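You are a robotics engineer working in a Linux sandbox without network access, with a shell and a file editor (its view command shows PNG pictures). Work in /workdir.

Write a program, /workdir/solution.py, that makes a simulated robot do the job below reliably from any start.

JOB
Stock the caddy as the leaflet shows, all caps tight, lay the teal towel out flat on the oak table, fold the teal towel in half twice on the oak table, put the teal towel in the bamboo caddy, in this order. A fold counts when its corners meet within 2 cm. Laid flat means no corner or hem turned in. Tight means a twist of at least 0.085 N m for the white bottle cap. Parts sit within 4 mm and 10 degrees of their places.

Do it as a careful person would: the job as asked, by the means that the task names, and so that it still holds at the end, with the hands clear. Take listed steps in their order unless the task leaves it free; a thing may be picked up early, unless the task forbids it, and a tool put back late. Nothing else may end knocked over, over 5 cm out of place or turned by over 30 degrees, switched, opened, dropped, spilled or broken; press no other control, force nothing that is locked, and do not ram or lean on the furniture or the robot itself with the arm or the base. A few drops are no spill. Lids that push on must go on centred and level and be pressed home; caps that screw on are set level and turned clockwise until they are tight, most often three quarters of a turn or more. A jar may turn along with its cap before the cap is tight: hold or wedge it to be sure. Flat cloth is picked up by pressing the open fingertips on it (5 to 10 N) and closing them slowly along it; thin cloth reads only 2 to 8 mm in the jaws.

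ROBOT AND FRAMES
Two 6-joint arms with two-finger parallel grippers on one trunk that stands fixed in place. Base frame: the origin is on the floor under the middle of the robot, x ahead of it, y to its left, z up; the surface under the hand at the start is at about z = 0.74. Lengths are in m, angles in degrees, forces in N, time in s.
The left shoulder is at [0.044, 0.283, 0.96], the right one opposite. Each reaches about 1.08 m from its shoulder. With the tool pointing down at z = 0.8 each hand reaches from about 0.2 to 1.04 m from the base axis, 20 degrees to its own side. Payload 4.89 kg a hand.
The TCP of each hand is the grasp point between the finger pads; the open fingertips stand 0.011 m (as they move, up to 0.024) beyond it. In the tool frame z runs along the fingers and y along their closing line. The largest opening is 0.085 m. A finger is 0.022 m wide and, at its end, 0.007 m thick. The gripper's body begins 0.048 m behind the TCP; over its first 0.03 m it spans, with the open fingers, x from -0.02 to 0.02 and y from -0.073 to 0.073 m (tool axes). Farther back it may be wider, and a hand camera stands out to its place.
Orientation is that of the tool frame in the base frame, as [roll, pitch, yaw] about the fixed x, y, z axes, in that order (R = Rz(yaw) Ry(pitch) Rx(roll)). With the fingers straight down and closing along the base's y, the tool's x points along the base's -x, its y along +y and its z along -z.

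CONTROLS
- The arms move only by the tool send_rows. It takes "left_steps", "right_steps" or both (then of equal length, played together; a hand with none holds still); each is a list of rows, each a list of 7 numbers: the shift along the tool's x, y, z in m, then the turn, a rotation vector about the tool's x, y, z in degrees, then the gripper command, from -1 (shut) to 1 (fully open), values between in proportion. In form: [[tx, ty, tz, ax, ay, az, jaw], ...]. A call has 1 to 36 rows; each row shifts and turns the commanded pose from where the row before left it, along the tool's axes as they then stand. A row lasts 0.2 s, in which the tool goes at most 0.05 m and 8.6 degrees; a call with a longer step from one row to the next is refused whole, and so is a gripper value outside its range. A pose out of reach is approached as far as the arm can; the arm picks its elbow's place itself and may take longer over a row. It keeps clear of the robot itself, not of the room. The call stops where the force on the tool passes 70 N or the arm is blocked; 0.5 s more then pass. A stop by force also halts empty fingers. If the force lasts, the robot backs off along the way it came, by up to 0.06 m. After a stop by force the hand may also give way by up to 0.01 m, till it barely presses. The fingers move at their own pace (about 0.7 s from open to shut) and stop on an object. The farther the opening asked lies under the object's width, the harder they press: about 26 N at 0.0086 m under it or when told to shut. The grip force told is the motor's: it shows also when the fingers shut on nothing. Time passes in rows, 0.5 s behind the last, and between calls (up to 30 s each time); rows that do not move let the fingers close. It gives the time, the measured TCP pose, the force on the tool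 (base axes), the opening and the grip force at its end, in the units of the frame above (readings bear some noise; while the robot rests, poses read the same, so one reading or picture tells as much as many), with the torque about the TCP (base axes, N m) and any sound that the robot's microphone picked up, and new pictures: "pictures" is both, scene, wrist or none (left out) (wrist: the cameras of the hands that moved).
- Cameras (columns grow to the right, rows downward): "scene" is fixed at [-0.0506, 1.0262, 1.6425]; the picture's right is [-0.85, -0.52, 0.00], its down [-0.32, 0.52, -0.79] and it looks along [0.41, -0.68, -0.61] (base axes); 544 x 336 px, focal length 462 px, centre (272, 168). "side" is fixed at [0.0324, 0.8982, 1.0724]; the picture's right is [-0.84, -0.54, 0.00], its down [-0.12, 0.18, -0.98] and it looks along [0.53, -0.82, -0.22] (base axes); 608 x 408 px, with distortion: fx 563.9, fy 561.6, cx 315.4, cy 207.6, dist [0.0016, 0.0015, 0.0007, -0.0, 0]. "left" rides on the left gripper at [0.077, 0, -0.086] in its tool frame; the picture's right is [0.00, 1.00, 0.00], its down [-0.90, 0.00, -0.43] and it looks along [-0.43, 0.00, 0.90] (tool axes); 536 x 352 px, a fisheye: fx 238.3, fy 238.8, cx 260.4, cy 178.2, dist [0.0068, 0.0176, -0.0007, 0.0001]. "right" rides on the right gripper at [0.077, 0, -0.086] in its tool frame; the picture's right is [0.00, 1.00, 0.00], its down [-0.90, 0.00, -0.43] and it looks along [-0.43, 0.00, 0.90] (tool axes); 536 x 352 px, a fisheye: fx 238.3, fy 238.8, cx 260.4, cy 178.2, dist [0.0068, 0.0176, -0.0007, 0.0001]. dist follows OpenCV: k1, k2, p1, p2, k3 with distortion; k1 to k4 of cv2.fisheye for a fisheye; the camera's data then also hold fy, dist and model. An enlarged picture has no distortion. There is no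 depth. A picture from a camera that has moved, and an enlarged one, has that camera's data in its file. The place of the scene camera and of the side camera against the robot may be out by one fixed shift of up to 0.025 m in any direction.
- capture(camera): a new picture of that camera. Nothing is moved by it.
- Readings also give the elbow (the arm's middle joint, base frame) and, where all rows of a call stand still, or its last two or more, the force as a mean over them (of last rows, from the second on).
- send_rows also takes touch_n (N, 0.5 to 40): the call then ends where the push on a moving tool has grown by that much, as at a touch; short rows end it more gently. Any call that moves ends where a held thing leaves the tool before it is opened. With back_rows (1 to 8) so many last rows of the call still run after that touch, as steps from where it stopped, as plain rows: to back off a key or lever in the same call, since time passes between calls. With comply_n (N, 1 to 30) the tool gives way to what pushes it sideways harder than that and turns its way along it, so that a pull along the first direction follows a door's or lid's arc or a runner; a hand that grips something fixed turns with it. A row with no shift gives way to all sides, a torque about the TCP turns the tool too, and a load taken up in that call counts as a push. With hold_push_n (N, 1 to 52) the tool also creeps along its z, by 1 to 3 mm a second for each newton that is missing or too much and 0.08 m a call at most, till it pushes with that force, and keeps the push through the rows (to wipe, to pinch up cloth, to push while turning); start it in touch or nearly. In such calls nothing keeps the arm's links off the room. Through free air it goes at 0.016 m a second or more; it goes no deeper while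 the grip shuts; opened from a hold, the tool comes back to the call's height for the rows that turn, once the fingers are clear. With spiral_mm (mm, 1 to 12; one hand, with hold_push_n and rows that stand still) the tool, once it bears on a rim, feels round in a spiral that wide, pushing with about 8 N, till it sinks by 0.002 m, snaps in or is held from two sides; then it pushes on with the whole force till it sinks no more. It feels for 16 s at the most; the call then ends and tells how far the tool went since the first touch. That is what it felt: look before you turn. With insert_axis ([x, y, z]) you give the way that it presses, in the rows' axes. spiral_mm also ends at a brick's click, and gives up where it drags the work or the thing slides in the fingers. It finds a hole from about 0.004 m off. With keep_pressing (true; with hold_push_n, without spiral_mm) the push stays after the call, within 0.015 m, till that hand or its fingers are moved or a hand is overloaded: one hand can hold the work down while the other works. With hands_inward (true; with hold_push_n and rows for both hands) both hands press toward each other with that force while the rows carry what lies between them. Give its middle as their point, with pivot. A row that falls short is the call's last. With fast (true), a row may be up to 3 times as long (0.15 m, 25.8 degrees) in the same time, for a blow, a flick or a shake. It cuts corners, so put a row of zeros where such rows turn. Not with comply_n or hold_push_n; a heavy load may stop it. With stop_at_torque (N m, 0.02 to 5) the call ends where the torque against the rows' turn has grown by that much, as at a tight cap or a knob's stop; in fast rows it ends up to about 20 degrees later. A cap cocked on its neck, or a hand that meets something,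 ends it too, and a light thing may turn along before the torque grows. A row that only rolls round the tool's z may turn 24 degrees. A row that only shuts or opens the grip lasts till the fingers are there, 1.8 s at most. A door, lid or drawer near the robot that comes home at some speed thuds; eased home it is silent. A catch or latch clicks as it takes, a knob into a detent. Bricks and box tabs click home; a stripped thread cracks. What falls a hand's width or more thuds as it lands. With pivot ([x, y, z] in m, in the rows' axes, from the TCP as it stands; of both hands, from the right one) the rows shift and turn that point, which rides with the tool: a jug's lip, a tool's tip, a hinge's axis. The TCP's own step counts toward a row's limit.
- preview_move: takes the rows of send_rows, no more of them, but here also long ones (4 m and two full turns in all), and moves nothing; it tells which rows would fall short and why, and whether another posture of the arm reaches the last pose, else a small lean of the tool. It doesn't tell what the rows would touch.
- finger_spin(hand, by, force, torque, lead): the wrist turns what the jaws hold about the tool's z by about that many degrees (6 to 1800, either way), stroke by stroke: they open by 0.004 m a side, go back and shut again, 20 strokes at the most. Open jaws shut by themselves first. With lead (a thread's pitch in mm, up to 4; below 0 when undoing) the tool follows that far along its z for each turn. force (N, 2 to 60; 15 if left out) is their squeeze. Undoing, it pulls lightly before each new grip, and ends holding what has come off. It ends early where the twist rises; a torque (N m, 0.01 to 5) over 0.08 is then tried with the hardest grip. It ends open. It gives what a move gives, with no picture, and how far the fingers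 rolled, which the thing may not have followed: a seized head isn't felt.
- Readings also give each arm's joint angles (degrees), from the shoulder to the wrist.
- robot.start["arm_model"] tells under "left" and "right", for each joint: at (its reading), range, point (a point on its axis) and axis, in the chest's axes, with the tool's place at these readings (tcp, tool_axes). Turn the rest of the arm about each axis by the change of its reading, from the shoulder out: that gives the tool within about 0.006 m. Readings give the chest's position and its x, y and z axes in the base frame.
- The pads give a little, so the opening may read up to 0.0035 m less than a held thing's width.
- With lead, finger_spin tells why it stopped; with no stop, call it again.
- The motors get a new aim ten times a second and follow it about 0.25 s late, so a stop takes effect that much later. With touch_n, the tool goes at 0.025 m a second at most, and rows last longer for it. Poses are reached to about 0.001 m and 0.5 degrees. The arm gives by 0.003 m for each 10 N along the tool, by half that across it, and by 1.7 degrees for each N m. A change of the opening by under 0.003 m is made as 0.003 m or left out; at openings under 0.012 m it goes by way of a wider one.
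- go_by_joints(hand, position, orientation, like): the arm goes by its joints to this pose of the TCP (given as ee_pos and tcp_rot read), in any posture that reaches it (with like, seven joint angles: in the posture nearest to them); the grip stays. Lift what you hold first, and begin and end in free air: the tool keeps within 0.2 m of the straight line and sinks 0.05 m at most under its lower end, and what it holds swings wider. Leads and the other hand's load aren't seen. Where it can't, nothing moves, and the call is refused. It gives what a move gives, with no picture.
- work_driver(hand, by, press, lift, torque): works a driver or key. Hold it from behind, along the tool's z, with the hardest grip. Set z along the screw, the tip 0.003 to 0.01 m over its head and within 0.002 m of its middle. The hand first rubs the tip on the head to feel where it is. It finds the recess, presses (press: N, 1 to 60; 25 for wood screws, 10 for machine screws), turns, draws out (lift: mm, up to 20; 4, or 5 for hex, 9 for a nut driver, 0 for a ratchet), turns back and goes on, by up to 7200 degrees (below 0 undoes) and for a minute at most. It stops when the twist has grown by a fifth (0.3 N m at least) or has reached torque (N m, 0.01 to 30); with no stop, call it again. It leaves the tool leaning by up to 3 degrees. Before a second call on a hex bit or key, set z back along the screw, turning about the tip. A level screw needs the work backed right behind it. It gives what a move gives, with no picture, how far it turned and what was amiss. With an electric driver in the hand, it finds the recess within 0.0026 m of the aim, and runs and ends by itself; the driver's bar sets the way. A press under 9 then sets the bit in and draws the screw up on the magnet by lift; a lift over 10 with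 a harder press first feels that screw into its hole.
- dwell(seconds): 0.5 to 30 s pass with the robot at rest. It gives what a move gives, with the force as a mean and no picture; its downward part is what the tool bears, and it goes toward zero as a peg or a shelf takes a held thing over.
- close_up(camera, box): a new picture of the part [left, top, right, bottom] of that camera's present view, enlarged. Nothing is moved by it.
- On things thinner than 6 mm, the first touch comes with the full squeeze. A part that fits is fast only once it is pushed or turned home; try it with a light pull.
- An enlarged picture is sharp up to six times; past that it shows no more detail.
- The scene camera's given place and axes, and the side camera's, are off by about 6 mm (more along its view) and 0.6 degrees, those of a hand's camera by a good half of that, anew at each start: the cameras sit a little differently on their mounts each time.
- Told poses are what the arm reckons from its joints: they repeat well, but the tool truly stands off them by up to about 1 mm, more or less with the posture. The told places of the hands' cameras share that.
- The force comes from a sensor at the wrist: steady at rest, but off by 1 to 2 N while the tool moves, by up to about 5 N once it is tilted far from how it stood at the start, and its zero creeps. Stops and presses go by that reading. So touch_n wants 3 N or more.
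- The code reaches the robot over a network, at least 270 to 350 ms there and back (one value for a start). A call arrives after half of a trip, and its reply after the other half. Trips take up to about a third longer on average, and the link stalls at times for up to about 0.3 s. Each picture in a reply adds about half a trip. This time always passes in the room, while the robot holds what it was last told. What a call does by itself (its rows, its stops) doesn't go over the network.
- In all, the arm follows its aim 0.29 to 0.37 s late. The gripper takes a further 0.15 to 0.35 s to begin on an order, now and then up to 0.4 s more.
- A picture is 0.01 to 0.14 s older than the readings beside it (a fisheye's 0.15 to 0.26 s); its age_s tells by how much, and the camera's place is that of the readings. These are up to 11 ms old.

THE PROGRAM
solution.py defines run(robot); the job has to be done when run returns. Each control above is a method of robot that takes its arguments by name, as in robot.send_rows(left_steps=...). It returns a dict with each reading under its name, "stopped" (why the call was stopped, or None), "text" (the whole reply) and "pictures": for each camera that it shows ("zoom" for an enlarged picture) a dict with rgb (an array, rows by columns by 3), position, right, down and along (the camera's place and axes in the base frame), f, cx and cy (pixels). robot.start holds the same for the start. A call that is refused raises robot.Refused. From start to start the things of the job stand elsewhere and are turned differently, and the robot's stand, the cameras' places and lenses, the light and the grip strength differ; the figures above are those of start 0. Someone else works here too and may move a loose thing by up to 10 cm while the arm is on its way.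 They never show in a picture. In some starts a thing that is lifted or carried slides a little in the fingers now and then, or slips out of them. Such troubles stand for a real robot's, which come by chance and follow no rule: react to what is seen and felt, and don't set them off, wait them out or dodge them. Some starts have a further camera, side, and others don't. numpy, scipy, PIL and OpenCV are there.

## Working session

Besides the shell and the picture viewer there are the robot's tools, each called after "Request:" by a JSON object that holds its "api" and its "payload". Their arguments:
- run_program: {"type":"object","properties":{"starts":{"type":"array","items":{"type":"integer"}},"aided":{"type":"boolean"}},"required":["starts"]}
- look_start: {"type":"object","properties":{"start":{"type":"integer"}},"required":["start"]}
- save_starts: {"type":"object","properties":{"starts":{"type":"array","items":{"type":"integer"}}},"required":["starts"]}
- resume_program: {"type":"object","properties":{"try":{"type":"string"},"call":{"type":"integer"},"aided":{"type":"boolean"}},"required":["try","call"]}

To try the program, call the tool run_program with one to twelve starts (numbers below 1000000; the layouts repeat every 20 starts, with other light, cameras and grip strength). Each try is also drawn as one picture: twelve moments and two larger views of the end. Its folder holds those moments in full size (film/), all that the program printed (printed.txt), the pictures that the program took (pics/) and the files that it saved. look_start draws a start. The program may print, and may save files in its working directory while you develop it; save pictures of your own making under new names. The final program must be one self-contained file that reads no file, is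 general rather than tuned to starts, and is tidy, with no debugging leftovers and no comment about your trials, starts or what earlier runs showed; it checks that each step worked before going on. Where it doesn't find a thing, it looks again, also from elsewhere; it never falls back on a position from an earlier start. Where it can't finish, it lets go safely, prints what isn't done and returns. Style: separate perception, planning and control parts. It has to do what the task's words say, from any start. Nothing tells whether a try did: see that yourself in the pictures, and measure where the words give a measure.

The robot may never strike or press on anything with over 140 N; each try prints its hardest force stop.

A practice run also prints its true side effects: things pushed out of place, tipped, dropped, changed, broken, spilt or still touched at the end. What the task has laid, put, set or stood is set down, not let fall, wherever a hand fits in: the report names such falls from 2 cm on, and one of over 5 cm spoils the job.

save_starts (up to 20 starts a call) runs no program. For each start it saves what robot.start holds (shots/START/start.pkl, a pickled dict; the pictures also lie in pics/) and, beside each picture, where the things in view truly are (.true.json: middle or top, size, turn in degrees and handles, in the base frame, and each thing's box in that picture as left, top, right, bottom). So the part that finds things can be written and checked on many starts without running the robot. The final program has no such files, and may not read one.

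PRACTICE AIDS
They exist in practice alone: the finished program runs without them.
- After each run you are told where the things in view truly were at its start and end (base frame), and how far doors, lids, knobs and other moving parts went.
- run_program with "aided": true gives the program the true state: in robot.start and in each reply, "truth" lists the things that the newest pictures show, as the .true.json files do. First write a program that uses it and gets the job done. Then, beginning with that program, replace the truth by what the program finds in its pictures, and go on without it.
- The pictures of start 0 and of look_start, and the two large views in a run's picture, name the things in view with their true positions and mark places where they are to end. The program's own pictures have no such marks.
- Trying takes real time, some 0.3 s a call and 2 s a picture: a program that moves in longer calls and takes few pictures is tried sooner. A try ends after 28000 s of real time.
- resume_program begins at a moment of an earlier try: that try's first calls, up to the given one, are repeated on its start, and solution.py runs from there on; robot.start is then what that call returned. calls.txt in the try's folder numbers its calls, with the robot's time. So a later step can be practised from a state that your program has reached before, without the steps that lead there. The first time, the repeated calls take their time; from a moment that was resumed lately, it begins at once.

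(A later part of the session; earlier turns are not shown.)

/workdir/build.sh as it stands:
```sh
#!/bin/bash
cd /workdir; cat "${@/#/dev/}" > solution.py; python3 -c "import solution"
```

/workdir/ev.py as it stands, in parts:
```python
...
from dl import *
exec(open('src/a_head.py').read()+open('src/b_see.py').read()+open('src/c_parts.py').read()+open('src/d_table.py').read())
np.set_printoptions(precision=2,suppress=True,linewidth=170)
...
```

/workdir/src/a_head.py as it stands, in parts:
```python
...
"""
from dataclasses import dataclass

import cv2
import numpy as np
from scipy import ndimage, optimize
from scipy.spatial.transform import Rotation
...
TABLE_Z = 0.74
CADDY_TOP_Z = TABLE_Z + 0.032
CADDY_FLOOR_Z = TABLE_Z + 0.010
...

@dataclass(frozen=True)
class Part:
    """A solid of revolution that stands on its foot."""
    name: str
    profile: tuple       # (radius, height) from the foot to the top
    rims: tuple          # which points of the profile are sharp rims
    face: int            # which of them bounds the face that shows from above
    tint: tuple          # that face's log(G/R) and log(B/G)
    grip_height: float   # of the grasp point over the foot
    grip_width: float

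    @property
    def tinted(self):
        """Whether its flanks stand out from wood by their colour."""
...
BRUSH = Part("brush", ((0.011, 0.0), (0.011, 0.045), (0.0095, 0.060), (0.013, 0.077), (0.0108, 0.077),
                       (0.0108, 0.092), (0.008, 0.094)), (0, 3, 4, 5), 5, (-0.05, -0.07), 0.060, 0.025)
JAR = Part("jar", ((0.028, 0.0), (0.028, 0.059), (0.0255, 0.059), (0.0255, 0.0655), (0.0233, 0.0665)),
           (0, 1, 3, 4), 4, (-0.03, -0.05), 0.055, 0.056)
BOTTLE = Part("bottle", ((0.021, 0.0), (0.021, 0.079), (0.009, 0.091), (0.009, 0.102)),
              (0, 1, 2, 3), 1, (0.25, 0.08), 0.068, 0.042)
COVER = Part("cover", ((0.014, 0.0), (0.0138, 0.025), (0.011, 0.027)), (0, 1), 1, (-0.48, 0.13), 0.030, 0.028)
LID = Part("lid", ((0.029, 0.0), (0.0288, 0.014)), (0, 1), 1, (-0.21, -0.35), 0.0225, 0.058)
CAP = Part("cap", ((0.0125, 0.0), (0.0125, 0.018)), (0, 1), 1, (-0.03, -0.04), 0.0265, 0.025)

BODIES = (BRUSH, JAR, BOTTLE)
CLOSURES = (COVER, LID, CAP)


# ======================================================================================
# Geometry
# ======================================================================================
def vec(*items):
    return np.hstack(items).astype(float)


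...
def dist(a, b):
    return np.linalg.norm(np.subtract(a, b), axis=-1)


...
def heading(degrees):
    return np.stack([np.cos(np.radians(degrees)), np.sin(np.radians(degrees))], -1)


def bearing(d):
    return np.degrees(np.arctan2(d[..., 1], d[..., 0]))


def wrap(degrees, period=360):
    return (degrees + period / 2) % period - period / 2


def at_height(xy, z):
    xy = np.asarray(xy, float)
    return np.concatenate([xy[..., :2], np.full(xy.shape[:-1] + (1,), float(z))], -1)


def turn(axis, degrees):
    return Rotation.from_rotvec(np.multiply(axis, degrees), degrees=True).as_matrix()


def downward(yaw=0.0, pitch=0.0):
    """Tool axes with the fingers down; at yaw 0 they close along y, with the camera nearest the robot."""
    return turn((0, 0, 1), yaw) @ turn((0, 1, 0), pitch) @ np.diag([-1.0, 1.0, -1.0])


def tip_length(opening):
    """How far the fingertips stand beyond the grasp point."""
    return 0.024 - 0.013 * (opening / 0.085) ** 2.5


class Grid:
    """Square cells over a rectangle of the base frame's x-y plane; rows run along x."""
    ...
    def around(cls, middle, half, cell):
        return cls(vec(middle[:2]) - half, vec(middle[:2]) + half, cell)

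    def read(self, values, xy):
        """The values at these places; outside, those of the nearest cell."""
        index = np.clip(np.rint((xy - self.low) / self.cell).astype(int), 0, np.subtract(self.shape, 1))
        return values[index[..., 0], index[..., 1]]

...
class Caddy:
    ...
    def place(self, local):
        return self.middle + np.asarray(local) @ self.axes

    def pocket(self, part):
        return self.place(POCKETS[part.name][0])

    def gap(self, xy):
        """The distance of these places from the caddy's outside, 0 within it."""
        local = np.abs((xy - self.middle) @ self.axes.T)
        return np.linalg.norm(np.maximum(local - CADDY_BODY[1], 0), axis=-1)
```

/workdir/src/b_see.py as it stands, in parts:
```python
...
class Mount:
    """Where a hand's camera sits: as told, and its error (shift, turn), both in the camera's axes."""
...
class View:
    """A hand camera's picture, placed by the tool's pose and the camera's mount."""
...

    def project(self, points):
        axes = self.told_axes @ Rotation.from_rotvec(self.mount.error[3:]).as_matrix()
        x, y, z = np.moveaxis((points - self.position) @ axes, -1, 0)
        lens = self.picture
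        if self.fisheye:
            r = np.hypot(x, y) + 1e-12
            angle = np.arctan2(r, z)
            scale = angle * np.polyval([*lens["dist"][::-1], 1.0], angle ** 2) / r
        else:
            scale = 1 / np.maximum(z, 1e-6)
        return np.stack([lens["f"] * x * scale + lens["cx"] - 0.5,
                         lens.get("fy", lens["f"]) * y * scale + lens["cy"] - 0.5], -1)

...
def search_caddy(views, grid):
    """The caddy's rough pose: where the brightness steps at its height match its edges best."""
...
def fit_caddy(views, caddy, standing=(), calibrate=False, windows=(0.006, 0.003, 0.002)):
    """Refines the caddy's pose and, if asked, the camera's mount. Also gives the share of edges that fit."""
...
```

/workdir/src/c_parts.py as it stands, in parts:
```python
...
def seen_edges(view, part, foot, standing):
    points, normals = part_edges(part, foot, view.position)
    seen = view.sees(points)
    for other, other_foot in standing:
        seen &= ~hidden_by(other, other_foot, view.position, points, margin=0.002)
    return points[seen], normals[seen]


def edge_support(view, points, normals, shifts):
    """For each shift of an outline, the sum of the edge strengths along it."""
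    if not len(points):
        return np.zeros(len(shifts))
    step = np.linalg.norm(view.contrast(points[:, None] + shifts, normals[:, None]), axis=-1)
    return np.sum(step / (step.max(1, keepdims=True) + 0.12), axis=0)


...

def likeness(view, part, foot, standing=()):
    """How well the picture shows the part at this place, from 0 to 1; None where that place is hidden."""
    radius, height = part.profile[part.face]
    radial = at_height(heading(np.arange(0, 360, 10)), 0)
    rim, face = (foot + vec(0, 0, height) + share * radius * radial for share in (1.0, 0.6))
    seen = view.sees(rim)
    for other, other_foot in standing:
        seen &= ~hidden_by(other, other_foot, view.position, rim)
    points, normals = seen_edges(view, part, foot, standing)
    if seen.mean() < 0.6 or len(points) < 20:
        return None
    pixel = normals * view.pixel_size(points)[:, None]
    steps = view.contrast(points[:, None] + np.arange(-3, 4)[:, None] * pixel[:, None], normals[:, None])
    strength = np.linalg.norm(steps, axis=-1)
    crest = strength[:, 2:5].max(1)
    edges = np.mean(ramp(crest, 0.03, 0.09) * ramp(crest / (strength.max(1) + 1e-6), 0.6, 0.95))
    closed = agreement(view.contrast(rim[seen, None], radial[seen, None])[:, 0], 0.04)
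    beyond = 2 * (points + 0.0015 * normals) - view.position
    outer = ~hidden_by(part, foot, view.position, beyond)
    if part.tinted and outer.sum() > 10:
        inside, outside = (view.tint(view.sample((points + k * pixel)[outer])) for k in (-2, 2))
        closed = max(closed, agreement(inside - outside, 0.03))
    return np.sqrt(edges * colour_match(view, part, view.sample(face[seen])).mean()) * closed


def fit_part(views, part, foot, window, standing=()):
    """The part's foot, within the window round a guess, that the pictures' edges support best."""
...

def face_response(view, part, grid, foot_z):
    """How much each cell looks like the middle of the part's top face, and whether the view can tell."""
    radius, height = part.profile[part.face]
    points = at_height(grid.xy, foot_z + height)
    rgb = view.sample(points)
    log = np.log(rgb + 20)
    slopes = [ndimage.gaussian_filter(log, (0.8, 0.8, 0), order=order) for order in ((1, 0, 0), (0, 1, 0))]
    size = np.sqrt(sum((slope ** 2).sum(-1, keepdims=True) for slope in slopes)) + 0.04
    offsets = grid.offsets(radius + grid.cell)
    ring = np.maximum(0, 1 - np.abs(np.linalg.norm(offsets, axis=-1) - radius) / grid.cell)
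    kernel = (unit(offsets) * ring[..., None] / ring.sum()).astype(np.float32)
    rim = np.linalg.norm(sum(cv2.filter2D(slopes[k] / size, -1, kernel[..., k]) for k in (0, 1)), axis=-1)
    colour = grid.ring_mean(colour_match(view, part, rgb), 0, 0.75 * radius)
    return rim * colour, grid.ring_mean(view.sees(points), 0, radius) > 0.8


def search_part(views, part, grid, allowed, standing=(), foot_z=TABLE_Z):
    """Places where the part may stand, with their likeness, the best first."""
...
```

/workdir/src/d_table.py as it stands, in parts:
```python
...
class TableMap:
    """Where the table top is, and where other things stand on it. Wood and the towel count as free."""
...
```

```bash
cd /workdir; python3 - <<'E'
s=open('src/a_head.py').read()
s=s.replace("from dataclasses import dataclass\n","import copy\nfrom dataclasses import dataclass, field\n").replace("from scipy import ndimage, optimize","from scipy import ndimage")
s=s.replace('''def tip_length(opening):''','''def yaw_of(axes):
    return wrap(bearing(axes[:2, 1]) - 90)


def tip_length(opening):''')
s=s.replace('''BODIES = (BRUSH, JAR, BOTTLE)
CLOSURES = (COVER, LID, CAP)
''','''BODIES = (BRUSH, JAR, BOTTLE)
CLOSURES = (COVER, LID, CAP)
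# The body that each closure goes on, and the height of its foot over that body's when it is home.
SEATS = {COVER: (BRUSH, 0.075), LID: (JAR, 0.058), CAP: (BOTTLE, 0.090)}
CAP_TWIST = 0.125     # N m at the wrist: a margin over the 0.085 that counts as tight
''')
s+='''@dataclass
class Hold:
    """How a part sits in the hand: its foot in the tool's frame, and the tool's pitch that sets it upright."""
    part: Part
    foot: np.ndarray
    pitch: float

    def pose_for(self, foot, yaw):
        axes = downward(yaw, self.pitch)
        return foot - axes @ self.foot, axes


'''
open('src/a_head.py','w').write(s)
s=open('src/b_see.py').read()
s=s.replace('''    def project(self''','''    def with_tool_at(self, position, axes):
        """This picture as if taken from another pose; what the hand holds looks the same from there."""
        view = copy.copy(self)
        view.told_axes = axes @ self.tool_rot.T @ self.told_axes
        view.tool_pos, view.tool_rot = position, axes
        return view

    def project(self''')
open('src/b_see.py','w').write(s)
s=open('src/c_parts.py').read()
s=s.replace('''def face_response(''','''def fit_hold(view, hold, shift, tilt):
    """The held part's seat in the jaws, which may have slid along the pads or turned between them."""
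    origin = np.zeros(3)
    for share in (1.0, 0.3, 0.08):
        steps = np.linspace(-share, share, 11)
        upright = view.with_tool_at(*hold.pose_for(origin, 0))
        points, normals = seen_edges(upright, hold.part, origin, ())
        trials = [Hold(hold.part, (hold.foot + shift * vec(x, 0, z)) @ turn((0, 1, 0), tilt * t), hold.pitch + tilt * t)
                  for t in (steps if tilt else (0,)) for x in steps for z in steps]
        local = (points @ upright.tool_rot)
        moved = np.stack([upright.tool_pos + (trial.foot + local @ turn((0, 1, 0), trial.pitch - hold.pitch))
                          @ upright.tool_rot.T for trial in trials], 1)
        hold = trials[edge_support(upright, points, normals, moved - points[:, None]).argmax()]
    return hold


def hold_likeness(view, hold):
    return likeness(view.with_tool_at(*hold.pose_for(np.zeros(3), 0)), hold.part, np.zeros(3), least=0.25) or 0.0


def face_response(''')
s=s.replace("def likeness(view, part, foot, standing=()):","def likeness(view, part, foot, standing=(), least=0.6):").replace("if seen.mean() < 0.6 or","if seen.mean() < least or")
open('src/c_parts.py','w').write(s)
E
cat > src/f_plan.py <<'E'
# ======================================================================================
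# Planning: the parts
# ======================================================================================

SHOULDERS = {"left": np.array([0.06, 0.42]), "right": np.array([0.06, -0.42])}
TRAVEL_Z = TABLE_Z + 0.17   # the empty hand clears everything on and in the caddy


@dataclass
class Scene:
    """What is known of the table. `feet` holds the parts that are not in the hand."""
    caddy: Caddy
    table: TableMap = None
    feet: dict = field(default_factory=dict)

    def others(self, *parts):
        return [(part, foot) for part, foot in self.feet.items() if part not in parts]

    def clearance(self, points, skip=()):
        """The least gap between the points and the things, all but the parts in `skip`."""
        xy, z = points[..., :2], points[..., 2]
        grid = self.table.grid
        over_clutter = (z - grid.read(self.table.heights, xy)) / 3
        gaps = [np.hypot(self.caddy.gap(xy), np.maximum(z - CADDY_TOP_Z, 0)),
                np.maximum(grid.read(self.table.thing_gap, xy), over_clutter)]
        for part, foot in self.others(*skip):
            aside = dist(xy, foot[:2]) - part.radius
            gaps.append(np.hypot(np.maximum(aside, 0), np.maximum(z - foot[2] - part.height, 0)))
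        return np.min(gaps)


def hand_points(opening):
    """Points on the outside of the fingers, the gripper's body and the camera, in the tool's frame."""
    half, tip = opening / 2, tip_length(opening)
    knuckle = max(0.062, half + 0.031)
    sections = [(0.011, half + 0.008, tip), (0.011, half + 0.012, tip - 0.02), (0.013, half + 0.018, tip - 0.04),
                (0.02, knuckle, -0.048), (0.02, knuckle, -0.078), (0.02, 0.03, -0.05), (0.04, 0.04, -0.09),
                (0.05, 0.05, -0.2)]
    points = [(sx * x, sy * y, z) for x, y, z in sections for sx in (-1, 0, 1) for sy in (-1, 1)]
    points += [(x, y, -0.068) for x in (0.05, 0.075, 0.10) for y in (-0.025, 0, 0.025)]
    return np.array(points)


def approach_opening(part):
    return min(part.grip_width + 0.024, 0.084)


def grasp_pose(part, foot, yaw, pitch):
    """The tool's pose whose pads meet the part where an upright hand's would."""
    axes = downward(yaw, pitch)
    pad = tip_length(part.grip_width) - 0.008
    lift = part.grip_height - pad + 0.008 * np.sin(np.radians(pitch))
    return foot + vec(0, 0, lift) - pad * axes[:, 2], axes


def grasp_options(scene, part, foot, pitch):
    """Yaws at which to take the part with this pitch, the roomiest and handiest first."""
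    points = hand_points(approach_opening(part))
    handy = bearing(foot[:2] - SHOULDERS["left"]) if pitch else 0.0
    options = []
    for yaw in np.arange(-120, 121, 7.5):
        position, axes = grasp_pose(part, foot, yaw, pitch)
        room = scene.clearance(position + points @ axes.T, skip=(part,))
        if room > 0.002 and abs(wrap(yaw - handy)) <= (60 if pitch else 120):
            options.append((min(room, 0.022) - 0.006 * abs(wrap(yaw - handy)) / 90, yaw))
    return [yaw for _, yaw in sorted(options, reverse=True)]


def placing_yaw(scene, hold, foot, skip=()):
    """The yaw at which the hand has the most room to set the held part down there and let go."""
    points = hand_points(hold.part.grip_width + 0.014)

    def merit(yaw):
        position, axes = hold.pose_for(foot, yaw)
        return min(scene.clearance(position + points @ axes.T, skip), 0.022) - 0.002 * abs(yaw) / 90

    yaws = wrap(scene.caddy.yaw + np.arange(0, 360, 90.0))
    return max(yaws[np.abs(yaws) < 125], key=merit)


def carrying_height(scene, hold, start, start_yaw, goal, goal_yaw):
    """The least height of its foot at which the held part and the hand pass over everything on their way."""
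    hand = hand_points(hold.part.grip_width)
    rim = at_height(hold.part.radius * heading(np.arange(0, 360, 30)), 0)
    points = []
    for share in np.linspace(0, 1, 30):
        foot = at_height(start + share * (goal - start), 0)
        position, axes = hold.pose_for(foot, start_yaw + share * (goal_yaw - start_yaw))
        points += [position + hand @ axes.T, foot + rim]
    for height in np.arange(max(start[2], goal[2]) + 0.015, TABLE_Z + 0.135, 0.005):
        if scene.clearance(np.vstack(points) + vec(0, 0, height)) >= 0.0145:
            return height
    return TABLE_Z + 0.135


def spare_place(scene, part, near):
    """A free place on the table, well within the left hand's reach, to set the part down for a new grip."""
    grid = scene.table.grid
    room = np.min([scene.table.thing_gap, scene.table.edge_gap, scene.caddy.gap(grid.xy)]
                  + [dist(grid.xy, foot[:2]) - other.radius for other, foot in scene.others(part)], axis=0)
    reach = dist(grid.xy, SHOULDERS["left"])
    merit = np.minimum(room - part.radius, 0.05) - 0.05 * dist(grid.xy, near[:2])
    merit[(reach < 0.33) | (reach > 0.7) | (grid.xy[..., 1] < -0.12)] = -1
    return at_height(grid.xy.reshape(-1, 2)[merit.argmax()], TABLE_Z)


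E
cat > src/h_ctrl.py <<'E'
# ======================================================================================
# Control
# ======================================================================================

class Setback(Exception):
    """A step did not go as it should."""


class Rig:
    """The two arms, their grippers and their cameras."""

    def __init__(self, robot):
        self.robot, self.state = robot, dict(robot.start)
        self.aims = {hand: 0.0 if self.squeeze(hand) > 5 else self.width(hand) for hand in SHOULDERS}
        self.mounts = {}
        self.stopped, self.heard = None, ""

    def position(self, hand):
        return np.array(self.state[hand + "_ee_pos"])

    def axes(self, hand):
        return Rotation.from_euler("xyz", self.state[hand + "_tcp_rot"], degrees=True).as_matrix()

    def width(self, hand):
        return self.state[hand + "_grip_width"]

    def squeeze(self, hand):
        return self.state[hand + "_gripper_force"]

    def force(self, hand):
        return np.array(self.state[hand + "_ft_force"])

    def twist(self, hand):
        return self.state[hand + "_wrist_torque"][2]

    def look(self, hand):
        reply = self.robot.capture(camera=hand)
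        self.state.update(reply)
        picture = reply["pictures"][hand]
        mount = self.mounts.setdefault(hand, Mount(picture, self.position(hand)))
        return View(picture, self.position(hand), self.axes(hand), self.width(hand), mount)

    def _jaw(self, opening):
        return float(np.clip(opening / 0.0425 - 1, -1, 1))

    def _rows(self, paths, step, spin):
        """Rows through each hand's poses, in step with one another; and the poses where they end.

        A pose is (position, axes), with None for what stays. The yaw never passes 180 degrees, where the wrist ends.
        """
        poses = {hand: (self.position(hand), self.axes(hand)) for hand in paths}
        rows = {hand: [] for hand in paths}
        for goals in zip(*paths.values()):
            legs, count = {}, 1
            for hand, (position, axes) in zip(paths, goals):
                start, start_axes = poses[hand]
                position, axes = start if position is None else position, start_axes if axes is None else axes
                swing = yaw_of(axes) - yaw_of(start_axes)
                tilt = Rotation.from_matrix(start_axes.T @ turn((0, 0, 1), -swing) @ axes).as_rotvec(degrees=True)
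                legs[hand] = (start, start_axes, position - start, swing, tilt)
                count = max(count, dist(position, start) / step, (abs(swing) + np.linalg.norm(tilt)) / spin)
            count = int(np.ceil(count))
            for hand, (start, start_axes, shift, swing, tilt) in legs.items():
                before = start_axes
                for share in np.arange(1, count + 1) / count:
                    after = turn((0, 0, 1), swing * share) @ start_axes @ turn(tilt, share)
                    rotation = Rotation.from_matrix(before.T @ after).as_rotvec(degrees=True)
                    rows[hand].append(vec(shift / count @ before, rotation, self._jaw(self.aims[hand])).tolist())
                    before = after
                poses[hand] = (start + shift, before)
        return rows, poses

    def _send(self, rows, **options):
        self.heard = ""
        for first in range(0, max(map(len, rows.values())), 36):
            reply = self.robot.send_rows(**{hand + "_steps": steps[first:first + 36] for hand, steps in rows.items()},
                                         pictures="none", **options)
            self.state.update(reply)
            self.stopped = reply["stopped"]
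            self.heard += " ".join(line for line in reply["text"].splitlines() if line.startswith("heard"))
            if self.stopped:
                break

    def try_move(self, paths, opening=None, step=0.045, spin=8.0, settle=0, **options):
        """Moves the hands through their poses; tells whether they arrived."""
        if opening is not None:
            self.aims.update(dict.fromkeys(paths, opening))
        rows, ends = self._rows(paths, step, spin)
        for hand in rows:
            rows[hand] += [[0.0] * 6 + [self._jaw(self.aims[hand])]] * settle
        self._send(rows, **options)
        return not self.stopped and all(
            dist(self.position(hand), position) < 0.008 and np.trace(self.axes(hand).T @ axes) > 2.99
            for hand, (position, axes) in ends.items())

    def move(self, paths, **options):
        if not self.try_move(paths, **options):
            raise Setback(self.stopped or "a pose was out of reach")

    def reaches(self, paths):
        rows, _ = self._rows(paths, step=0.2, spin=45)
        reply = self.robot.preview_move(**{hand + "_steps": steps for hand, steps in rows.items()})
        return "fall short" not in reply["text"]

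    def grip(self, hands, opening, stages=1, **options):
        self.aims.update(dict.fromkeys(hands, opening))
        self._send({hand: [[0.0] * 6 + [self._jaw(width)]
                           for width in np.linspace(self.width(hand), opening, stages + 1)[1:]]
                    for hand in hands}, **options)

    def press(self, hand, force, rows=3, **options):
        """Pushes along the tool with this force."""
        self._send({hand: [[0.0] * 6 + [self._jaw(self.aims[hand])]] * rows}, hold_push_n=force, **options)

    def roll(self, hand, degrees, spin, **options):
        """Turns the tool about its own axis, clockwise from behind; gives how far it went."""
        count, before = int(np.ceil(abs(degrees) / spin)), yaw_of(self.axes(hand))
        self._send({hand: [[0, 0, 0, 0, 0, float(degrees / count), self._jaw(self.aims[hand])]] * count}, **options)
        return before - yaw_of(self.axes(hand))

    def raised(self, hand, z):
        """The hand's pose at this height, if that is higher than it stands."""
        return at_height(self.position(hand), max(z, self.position(hand)[2])), None

    def travel(self, goals, **options):
        """Brings empty hands to their poses over the top of everything."""
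        if options.get("opening") is not None and any(self.position(hand)[2] < TRAVEL_Z - 0.02 for hand in goals):
            self.move({hand: [self.raised(hand, TRAVEL_Z)] for hand in goals})
        self.move({hand: [self.raised(hand, TRAVEL_Z), (at_height(position, max(position[2], TRAVEL_Z)), axes),
                          (position, None)] for hand, (position, axes) in goals.items()}, **options)


E
cat > src/i_stock.py <<'E'
# ======================================================================================
# The job: looking round
# ======================================================================================

PARKED = {"left": (vec(0.45, 0.42, 1.08), downward()), "right": (vec(0.45, -0.45, 1.08), downward())}
SURVEY_Z = TABLE_Z + 0.34
SURVEY_STOPS = [((0.62, 0.10), (0.62, -0.45)), ((0.62, 0.42), (0.62, -0.22)),
                ((0.38, 0.42), (0.40, -0.22)), ((0.38, 0.10), (0.40, -0.45))]
FURTHER_STOPS = [((0.50, 0.58), (0.50, -0.30)), ((0.72, 0.28), (0.45, -0.45)),
                 ((0.50, 0.25), (0.50, -0.55)), ((0.50, -0.10), (0.50, -0.55))]
SEARCH_GRID = Grid((0.16, -0.40), (0.95, 0.72), 0.002)


def persist(step, tries, recover):
    """Runs the step until it works, recovering after each setback."""
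    for left in reversed(range(tries)):
        try:
            return step()
        except Setback as setback:
            print("setback:", setback)
            if not left:
                raise
            recover()


def tour(rig, stops, hands=("left",)):
    """Views from over the table."""
    views = []
    for stop in stops:
        goals = {hand: (vec(xy, SURVEY_Z), downward()) for hand, xy in zip(("left", "right"), stop)}
        rig.travel(goals, opening=0.085)
        views += [rig.look(hand) for hand in hands]
    return views


def calibrate(rig, hand, views, caddy, over, yaws):
    """Fits the camera's mount and the caddy to these views and to close ones from several sides."""
    for yaw in yaws:
        rig.travel({hand: (over, downward(yaw))}, opening=0.085, settle=1)
        views = views + [rig.look(hand)]
    return fit_caddy(views, caddy, calibrate=True, windows=(0.008, 0.006, 0.004, 0.003, 0.002))


def find_caddy(rig, views, standing=()):
    for stops in (None, FURTHER_STOPS):
        views = views + tour(rig, stops) if stops else views
        rough = search_caddy(views, Grid((0.15, -0.35), (0.95, 0.70), 0.003))
        caddy, share = fit_caddy(views, rough, standing, windows=(0.012, 0.008, 0.005))
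        if share > 0.3:
            return caddy
    raise Setback("the caddy was not found")


def best_place(scene, views, part, grid):
    """The likeness and foot of the best match for the part on the table, apart from where others stand."""
    allowed = scene.caddy.gap(grid.xy) > part.radius - 0.004
    for other, foot in scene.others(part):
        allowed &= dist(grid.xy, foot[:2]) > other.radius + part.radius - 0.004
    found = search_part(views, part, grid, allowed, scene.others(part))
    return found[0] if found else (0.0, None)


def find_part(rig, scene, part, views):
    """Finds the part in these views, or else from other places."""
    for stops, least in ((None, 0.68), (FURTHER_STOPS, 0.62)):
        views = views + tour(rig, stops) if stops else views
        mark, foot = best_place(scene, views, part, SEARCH_GRID)
        if mark > least:
            scene.feet[part] = foot
            return
    raise Setback(f"the {part.name} was not found")


def survey(rig):
    """Calibrates the left camera and finds the caddy, the parts and the free table."""
    views = tour(rig, SURVEY_STOPS, ("left", "right"))
    left = views[::2]
    caddy = find_caddy(rig, left)
    caddy, share = calibrate(rig, "left", left, caddy, vec(caddy.place((0.09, 0)), TRAVEL_Z + 0.01), (-90, 0, 90))
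    if share < 0.5:
        raise Setback("the caddy's edges did not fit")
    scene = Scene(caddy)
    for part in (BOTTLE, JAR, BRUSH) + CLOSURES:
        find_part(rig, scene, part, left)
    scene.table = TableMap(views, scene.others())
    return scene


# ======================================================================================
# The job: stocking the caddy, with the left hand
# ======================================================================================

class Stocker:
    hand = "left"

    def __init__(self, rig, scene):
        self.rig, self.scene = rig, scene
        self.hold = None

    def go(self, *poses, **options):
        self.rig.move({self.hand: list(poses)}, **options)

    def feel(self, position, force, **options):
        """Moves gently; tells whether the hand got there without a touch."""
        return self.rig.try_move({self.hand: [(position, None)]}, touch_n=force, **options)

    @property
    def held_foot(self):
        return self.rig.position(self.hand) + self.rig.axes(self.hand) @ self.hold.foot

    def in_caddy(self, part):
        return part in self.scene.feet and self.scene.caddy.gap(self.scene.feet[part][:2]) == 0

    # ---- keeping track of things that may have been moved

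    def refit_caddy(self, view):
        scene = self.scene
        standing = scene.others() + ([(self.hold.part, self.held_foot)] if self.hold else [])
        caddy, share = fit_caddy([view], scene.caddy, standing, windows=(0.005, 0.003, 0.002))
        if share < 0.45:
            rough = search_caddy([view], Grid.around(scene.caddy.middle, 0.3, 0.003))
            caddy, share = fit_caddy([view], rough, standing)
        if share < 0.45:
            raise Setback("the caddy is not in view")
        shift = dist(caddy.pocket(BRUSH), scene.caddy.pocket(BRUSH)) + dist(caddy.middle, scene.caddy.middle)
        if shift > 0.004:
            for part in filter(self.in_caddy, scene.feet):
                local = scene.caddy.axes @ (scene.feet[part][:2] - scene.caddy.middle)
                scene.feet[part] = vec(caddy.place(local), scene.feet[part][2])
        scene.caddy = caddy
        return shift

    def refit_part(self, view, part):
        """Measures where the part stands now; gives how far that is from where it was thought to be."""
        before, standing = self.scene.feet[part], self.scene.others(part)
        foot = fit_part([view], part, before, 0.005, standing)
        if (likeness(view, part, foot, standing) or 0) < 0.42:
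            mark, foot = best_place(self.scene, [view], part, Grid.around(before, 0.14, 0.002))
            if mark < 0.6:
                find_part(self.rig, self.scene, part, tour(self.rig, SURVEY_STOPS))
                return np.inf
        self.scene.feet[part] = foot
        return dist(foot, before)

    # ---- taking, carrying and setting down

    def choose_grasp(self, part):
        foot = self.scene.feet[part]
        for pitch in (0, 15, 25, 35):
            for yaw in grasp_options(self.scene, part, foot, pitch)[:3]:
                position, axes = grasp_pose(part, foot, yaw, pitch)
                if self.rig.reaches({self.hand: [self.rig.raised(self.hand, TRAVEL_Z),
                                                 (at_height(position, TRAVEL_Z + 0.02), axes),
                                                 (position - vec(0, 0, 0.004), None)]}):
                    return yaw, pitch
        raise Setback(f"there is no way to take the {part.name}")

    def approach(self, part):
        """Brings the open fingers right over the part, wherever it stands by then."""
        for _ in range(5):
            yaw, pitch = self.choose_grasp(part)
            position, axes = grasp_pose(part, self.scene.feet[part], yaw, pitch)
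            self.rig.travel({self.hand: (at_height(position, TRAVEL_Z + 0.01), axes)}, opening=approach_opening(part))
            if self.refit_part(self.rig.look(self.hand), part) > 0.006:
                continue
            position, _ = grasp_pose(part, self.scene.feet[part], yaw, pitch)
            low = self.scene.feet[part][2] + part.height + 0.036
            self.go((at_height(position, low), axes), step=0.025, settle=1)
            if self.refit_part(self.rig.look(self.hand), part) < 0.006:
                return yaw, pitch
        raise Setback(f"the {part.name} did not stay in its place")

    def grasp(self, part):
        rig = self.rig
        yaw, pitch = self.approach(part)
        foot = self.scene.feet[part]
        if not self.feel(grasp_pose(part, foot, yaw, pitch)[0], 5):
            raise Setback(f"the fingers met something on the way to the {part.name}")
        rig.grip([self.hand], 0.0)
        if abs(rig.width(self.hand) - part.grip_width) > 0.005:
            raise Setback(f"the fingers did not close on the {part.name}")
        view = rig.look(self.hand)
        self.hold = Hold(part, (foot - view.tool_pos) @ view.tool_rot * (1, 0, 1), pitch)
        self.hold_as_seen = fit_hold(view, self.hold, 0.003, 0)
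        self.hold_width = rig.width(self.hand)
        del self.scene.feet[part]

    def take(self, part):
        """Takes the part with the hand upright; one that stands too near for that is first moved outward."""
        self.grasp(part)
        if self.hold.pitch:
            self.set_aside()
            self.grasp(part)

    def carry(self, goal, yaw):
        """Brings the held part over the goal, no higher than it must go, and looks at its seat in the jaws."""
        start, start_yaw = self.held_foot, yaw_of(self.rig.axes(self.hand))
        height = carrying_height(self.scene, self.hold, start, start_yaw, goal, yaw)
        self.go(self.hold.pose_for(at_height(start, height), start_yaw), step=0.025)
        self.go(self.hold.pose_for(at_height(goal, height), yaw), step=0.03, settle=1)
        return self.check_hold()

    def check_hold(self):
        view = self.rig.look(self.hand)
        if self.rig.width(self.hand) < self.hold_width - 0.006:
            raise Setback(f"the {self.hold.part.name} left the fingers")
        seen = fit_hold(view, self.hold_as_seen, 0.012, 15)
        return view

    def let_go(self):
        """Opens the fingers a little and draws them straight up."""
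        part, foot = self.hold.part, self.held_foot
        self.rig.grip([self.hand], part.grip_width + 0.014)
        self.hold = None
        self.scene.feet[part] = foot
        self.go(self.rig.raised(self.hand, max(TRAVEL_Z, foot[2] + part.height + 0.05)), step=0.03)

    def set_aside(self):
        part = self.hold.part
        spot = spare_place(self.scene, part, self.held_foot)
        yaw = placing_yaw(self.scene, self.hold, spot)
        self.carry(spot, yaw)
        self.go(self.hold.pose_for(spot + vec(0, 0, 0.012), yaw), step=0.025)
        self.feel(self.hold.pose_for(spot, yaw)[0], 5)
        self.let_go()
        self.scene.feet[part][2] = TABLE_Z

    def recover(self):
        """Frees the hand, setting down what it holds, and finds again what it lost."""
        rig = self.rig
        if self.hold and rig.width(self.hand) > self.hold_width - 0.006:
            self.set_aside()
        elif rig.aims[self.hand] == 0:
            rig.grip([self.hand], min(rig.width(self.hand) + 0.02, 0.085))
        self.hold = None
        self.go(rig.raised(self.hand, TRAVEL_Z + 0.02))
        for part in BODIES + CLOSURES:
            if part not in self.scene.feet:
                find_part(rig, self.scene, part, tour(rig, SURVEY_STOPS))

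    # ---- the bodies

    def carry_to_pocket(self):
        for _ in range(3):
            goal = vec(self.scene.caddy.pocket(self.hold.part), CADDY_FLOOR_Z)
            yaw = placing_yaw(self.scene, self.hold, goal)
            if self.refit_caddy(self.carry(goal, yaw)) < 0.006:
                return vec(self.scene.caddy.pocket(self.hold.part), CADDY_FLOOR_Z), yaw
        raise Setback("the caddy did not stay in its place")

    def stand(self, body):
        """Stands the body in its pocket."""
        if self.in_caddy(body):
            return
        self.take(body)
        goal, yaw = self.carry_to_pocket()
        self.go(self.hold.pose_for(at_height(goal, CADDY_TOP_Z + 0.008), yaw), step=0.02, settle=1)
        floor = self.hold.pose_for(goal, yaw)[0]
        if not self.feel(floor, 4) and self.held_foot[2] > CADDY_TOP_Z - 0.008:
            self.rig.press(self.hand, 8, spiral_mm=4)
            if self.held_foot[2] < CADDY_TOP_Z - 0.003:
                self.feel(at_height(self.rig.position(self.hand), floor[2]), 8)
        if self.held_foot[2] > CADDY_FLOOR_Z + 0.012:
            raise Setback(f"the {body.name} did not go into its pocket")
        self.let_go()
        self.scene.feet[body] = goal
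        view = self.rig.look(self.hand)
        foot = fit_part([view], body, goal, 0.004, self.scene.others(body))
        if (likeness(view, body, foot, self.scene.others(body)) or 0) < 0.3:
            del self.scene.feet[body]
            raise Setback(f"the {body.name} is not in its pocket")
        self.scene.feet[body] = foot

    # ---- the closures

    def carry_to_body(self):
        """Brings the held closure over its body, measured from where the closure does not hide it."""
        closure = self.hold.part
        body, seat = SEATS[closure]
        for _ in range(3):
            foot = self.scene.feet[body]
            yaw = placing_yaw(self.scene, self.hold, foot + vec(0, 0, seat), skip=(body,))
            view = self.carry(foot + vec(0.045 * heading(yaw), body.height + 0.01), yaw)
            if self.refit_caddy(view) < 0.006:
                standing = self.scene.others(body) + [(closure, self.held_foot)]
                foot = self.scene.feet[body] = fit_part([view], body, self.scene.feet[body], 0.003, standing)
                height = max(self.held_foot[2], foot[2] + body.height + 0.01)
                self.go(self.hold.pose_for(at_height(foot, height), yaw),
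                        self.hold.pose_for(foot + vec(0, 0, body.height + 0.005), yaw), step=0.02, settle=1)
                return foot + vec(0, 0, seat), yaw
        raise Setback("the caddy did not stay in its place")

    def press_top(self, closure, force):
        """Presses on the closure with the shut fingertips; gives how far its top stands over where it belongs."""
        body, seat = SEATS[closure]
        home = self.scene.feet[body] + vec(0, 0, seat + closure.height + tip_length(0))
        self.rig.grip([self.hand], 0.0)
        self.go((home + vec(0, 0, 0.022), downward(yaw_of(self.rig.axes(self.hand)))), step=0.025)
        self.feel(home - vec(0, 0, 0.006), 4)
        self.rig.press(self.hand, force)
        proud = self.rig.position(self.hand)[2] - home[2]
        self.go(self.rig.raised(self.hand, TRAVEL_Z + 0.01), step=0.03)
        return proud

    def push_on(self, closure):
        """Sets the closure on its body and presses it home."""
        self.take(closure)
        seat, yaw = self.carry_to_body()
        self.feel(self.hold.pose_for(seat, yaw)[0], 4)
        self.rig.press(self.hand, 8)
        if self.held_foot[2] > seat[2] + 0.005:
            self.rig.press(self.hand, 8, spiral_mm=3)
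        if self.held_foot[2] > seat[2] + 0.005:
            raise Setback(f"the {closure.name} did not go onto its body")
        self.rig.press(self.hand, 15)
        self.let_go()
        self.scene.feet[closure] = seat
        if abs(self.press_top(closure, 28)) > 0.004:
            raise Setback(f"the {closure.name} is not home")

    def regrip_cap(self, yaw):
        """Opens the fingers round the cap, turns them back and closes them again."""
        position = self.rig.position(self.hand)
        self.rig.grip([self.hand], CAP.grip_width + 0.014)
        self.go((position + vec(0, 0, 0.006), downward(yaw)), (position + vec(0, 0, 0.001), None), settle=1)
        self.rig.grip([self.hand], 0.0)

    def screw_on(self):
        """Screws the cap on; pressing it down meanwhile wedges the bottle, so that it does not turn along."""
        rig = self.rig
        self.take(CAP)
        seat, yaw = self.carry_to_body()
        slack = rig.twist(self.hand)
        self.go(self.hold.pose_for(seat + vec(0, 0, 0.010), yaw), step=0.005)
        rig.press(self.hand, 8)
        if self.held_foot[2] > seat[2] + 0.009:
            raise Setback("the cap did not go onto the neck")
        turned = 0
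        for _ in range(24):
            twist = rig.twist(self.hand) - slack
            if twist >= CAP_TWIST and self.held_foot[2] < seat[2] + 0.003:
                break
            if yaw_of(rig.axes(self.hand)) < -100:
                self.regrip_cap(110)
            if twist > 0.06:
                turned += rig.roll(self.hand, 6, 3, hold_push_n=16)
            else:
                stroke = yaw_of(rig.axes(self.hand)) + 115
                turned += rig.roll(self.hand, stroke, 8, hold_push_n=16, stop_at_torque=0.07)
        else:
            raise Setback("the cap did not get tight")
        self.let_go()
        self.scene.feet[CAP] = seat

    def stock(self):
        for body in BODIES:
            persist(lambda: self.stand(body), 4, self.recover)
        for closure in (COVER, LID):
            persist(lambda: self.push_on(closure), 4, self.recover)
        persist(self.screw_on, 3, self.recover)


E
cat > dev/dbg.py <<'E'
import builtins, time as _time, pickle as _pickle
np.set_printoptions(precision=4, suppress=True, linewidth=200)
_LOG=[None]; _TRUTH={}; _VIEWS=[]; _T0=_time.time()
_N={'brush':'face brush','jar':'cotton pad jar','bottle':'micellar water bottle','cover':'brush cover','lid':'bamboo jar lid','cap':'white bottle cap'}
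def log(*a):
    if _LOG[0] is None: _LOG[0]=open('log.txt','a')
    builtins.print(*a,file=_LOG[0],flush=True)
def print(*a): log('PRINT',*a); builtins.print(*a)
class _Robot:
    def __init__(s,r): s.r=r; s.start=r.start; s.Refused=r.Refused; s.n=0; s._truth(r.start)
    def _truth(s,rep):
        for t in rep.get('truth',[]) or []: _TRUTH[t['name']+('_top' if 'top' in t else '')]=t
    def __getattr__(s,name):
        def call(**k):
            rep=getattr(s.r,name)(**k); s.n+=1; s._truth(rep)
            if name=='preview_move':
                if 'fall short' in rep['text']: log(s.n,'preview',rep['text'][:160].replace('\n',' '))
            elif name=='capture': log(s.n,'look',k['camera'])
            elif name!='close_up':
                hs=[h for h in('left','right') if h+'_steps' in k or k.get('hand')==h]
                o=' '.join(f'{a}={v}' for a,v in k.items() if 'steps' not in a and a!='pictures')
                log(s.n,'t%.0f'%rep['t'],*[f"{h[0]} {np.array(rep[h+'_ee_pos'])} y{wrap(rep[h+'_tcp_rot'][2]-180):.0f} F{rep[h+'_ft_force']} T{rep[h+'_wrist_torque'][2]} w{rep[h+'_grip_width']} g{rep[h+'_gripper_force']}" for h in hs],o,'STOP:'+rep['stopped'][:110] if rep['stopped'] else '',
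                    *[l[:150] for l in rep['text'].split('\n') if l and not l.startswith(('left','right','t:','chest','stopped'))])
            return rep
        return call
def _wrap(owner,name,after=None,before=None):
    f=getattr(owner,name) if isinstance(owner,type) else globals()[name]
    def g(*a,**k):
        if before: before(*a,**k)
        r=f(*a,**k)
        if after: after(r,*a,**k)
        return r
    setattr(owner,name,g) if isinstance(owner,type) else globals().__setitem__(name,g)
def _tp(part):
    t=_TRUTH.get(_N[part.name]); return (np.array(t['centre']),t['tilt']) if t else (np.zeros(3),0)
def _keep(r,rig,hand): _VIEWS.append((rig.robot.n,hand,r.picture,r.tool_pos,r.tool_rot,r.opening,r.mount.lever,r.mount.error.copy(),list(rig.state.get('truth',[]) or [])))
_wrap(Rig,'look',_keep)
def _hold(r,view,hold,*a):
    c,tilt=_tp(hold.part); tc=(c-view.tool_pos)@view.tool_rot; up=downward(0,r.pitch).T@vec(0,0,hold.part.height/2)
    log('   HOLD',hold.part.name,'in',(hold.foot*1000).round(1),'fit',(r.foot*1000).round(1),'p%.1f'%r.pitch,'centre',((r.foot+up)*1000).round(1),'true',(tc*1000).round(1),tilt,'like %.2f'%hold_likeness(view,r))
_wrap(None,'fit_hold',_hold)
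def _refit(r,s,view,part):
    f=s.scene.feet[part]; log('   PART',part.name,f,'moved %.4f'%r,'err',((f-_tp(part)[0])[:2]*1000).round(1),'like',likeness(view,part,f,s.scene.others(part)))
_wrap(Stocker,'refit_part',_refit)
def _cad(r,views,*a,**k):
    t=_TRUTH.get('bamboo caddy',dict(centre=[0,0,0],yaw=0)); log('   CADDY err',((r[0].middle-t['centre'][:2])*1000).round(1),'%.1f'%wrap(r[0].yaw-90-t['yaw']),'share %.2f'%r[1],(views[0].mount.error*1000).round(1) if k.get('calibrate') else '')
_wrap(None,'fit_caddy',_cad)
def _sp(r,views,part,*a,**k): log('   SEARCH',part.name,len(views),[('%.2f'%m,f[:2].round(3).tolist()) for m,f in r[:2]])
_wrap(None,'search_part',_sp)
def _fp(r,views,part,foot,window,standing=()):
    if foot[2]>TABLE_Z+0.005: log('   INCADDY',part.name,r,'err',((r-_tp(part)[0])[:2]*1000).round(1),'like',likeness(views[0],part,r,standing))
_wrap(None,'fit_part',_fp)
for _n in('stand','push_on','screw_on','recover','set_aside'): _wrap(Stocker,_n,before=lambda s,*a,_n=_n:log('==',_n,*[p.name for p in a]))
_wrap(Stocker,'press_top',lambda r,*a:log('   PROUD %.4f'%r))
_wrap(Stocker,'choose_grasp',lambda r,*a:log('   GRASP',r))
_wrap(None,'carrying_height',lambda r,*a:log('   CARRY %.3f'%r))
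_run=run
def run(robot):
    try: _run(_Robot(robot))
    except Exception:
        import traceback; log(traceback.format_exc()); builtins.print(traceback.format_exc()[-300:])
    finally:
        _pickle.dump(_VIEWS,open('views.pkl','wb')); log('real %.0f s'%(_time.time()-_T0))
        for k,t in _TRUTH.items():
            if k in _N.values(): log('END',k,t['centre'],t['tilt'],t['foot_top_z'])
E
cat > dev/run_stock.py <<'E'
def run(robot):
    rig = Rig(robot)
    scene = survey(rig)
    Stocker(rig, scene).stock()
    rig.travel({"left": (vec(scene.caddy.place((0.09, 0)), 1.0), downward())}, opening=0.085); rig.look("left")
E
cat > mk.sh <<'E'
#!/bin/bash
# src/*.py + given dev files -> solution.py
cd /workdir; for f in src/*.py "${@/#/dev/}"; do cat $f; echo; echo; done | python3 -c "
import sys,re; print(re.sub(r'\n{4,}','\n\n\n',sys.stdin.read()).rstrip())" > solution.py; python3 -c "import solution"
E
chmod +x mk.sh; ./mk.sh run_stock.py dbg.py; python3 - <<'E'
from solution import *
h=Hold(BOTTLE,vec(0,0,0.068),0)
# sign check: a tilted trial must be upright at its own pitch
t=10; foot=h.foot@turn((0,1,0),t); up=vec(0,0,-1)@turn((0,1,0),t)
print(downward(0,t)@up, downward(0,t)@foot)
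E
```

```text
[0. 0. 1.] [-0.     0.    -0.068]
```

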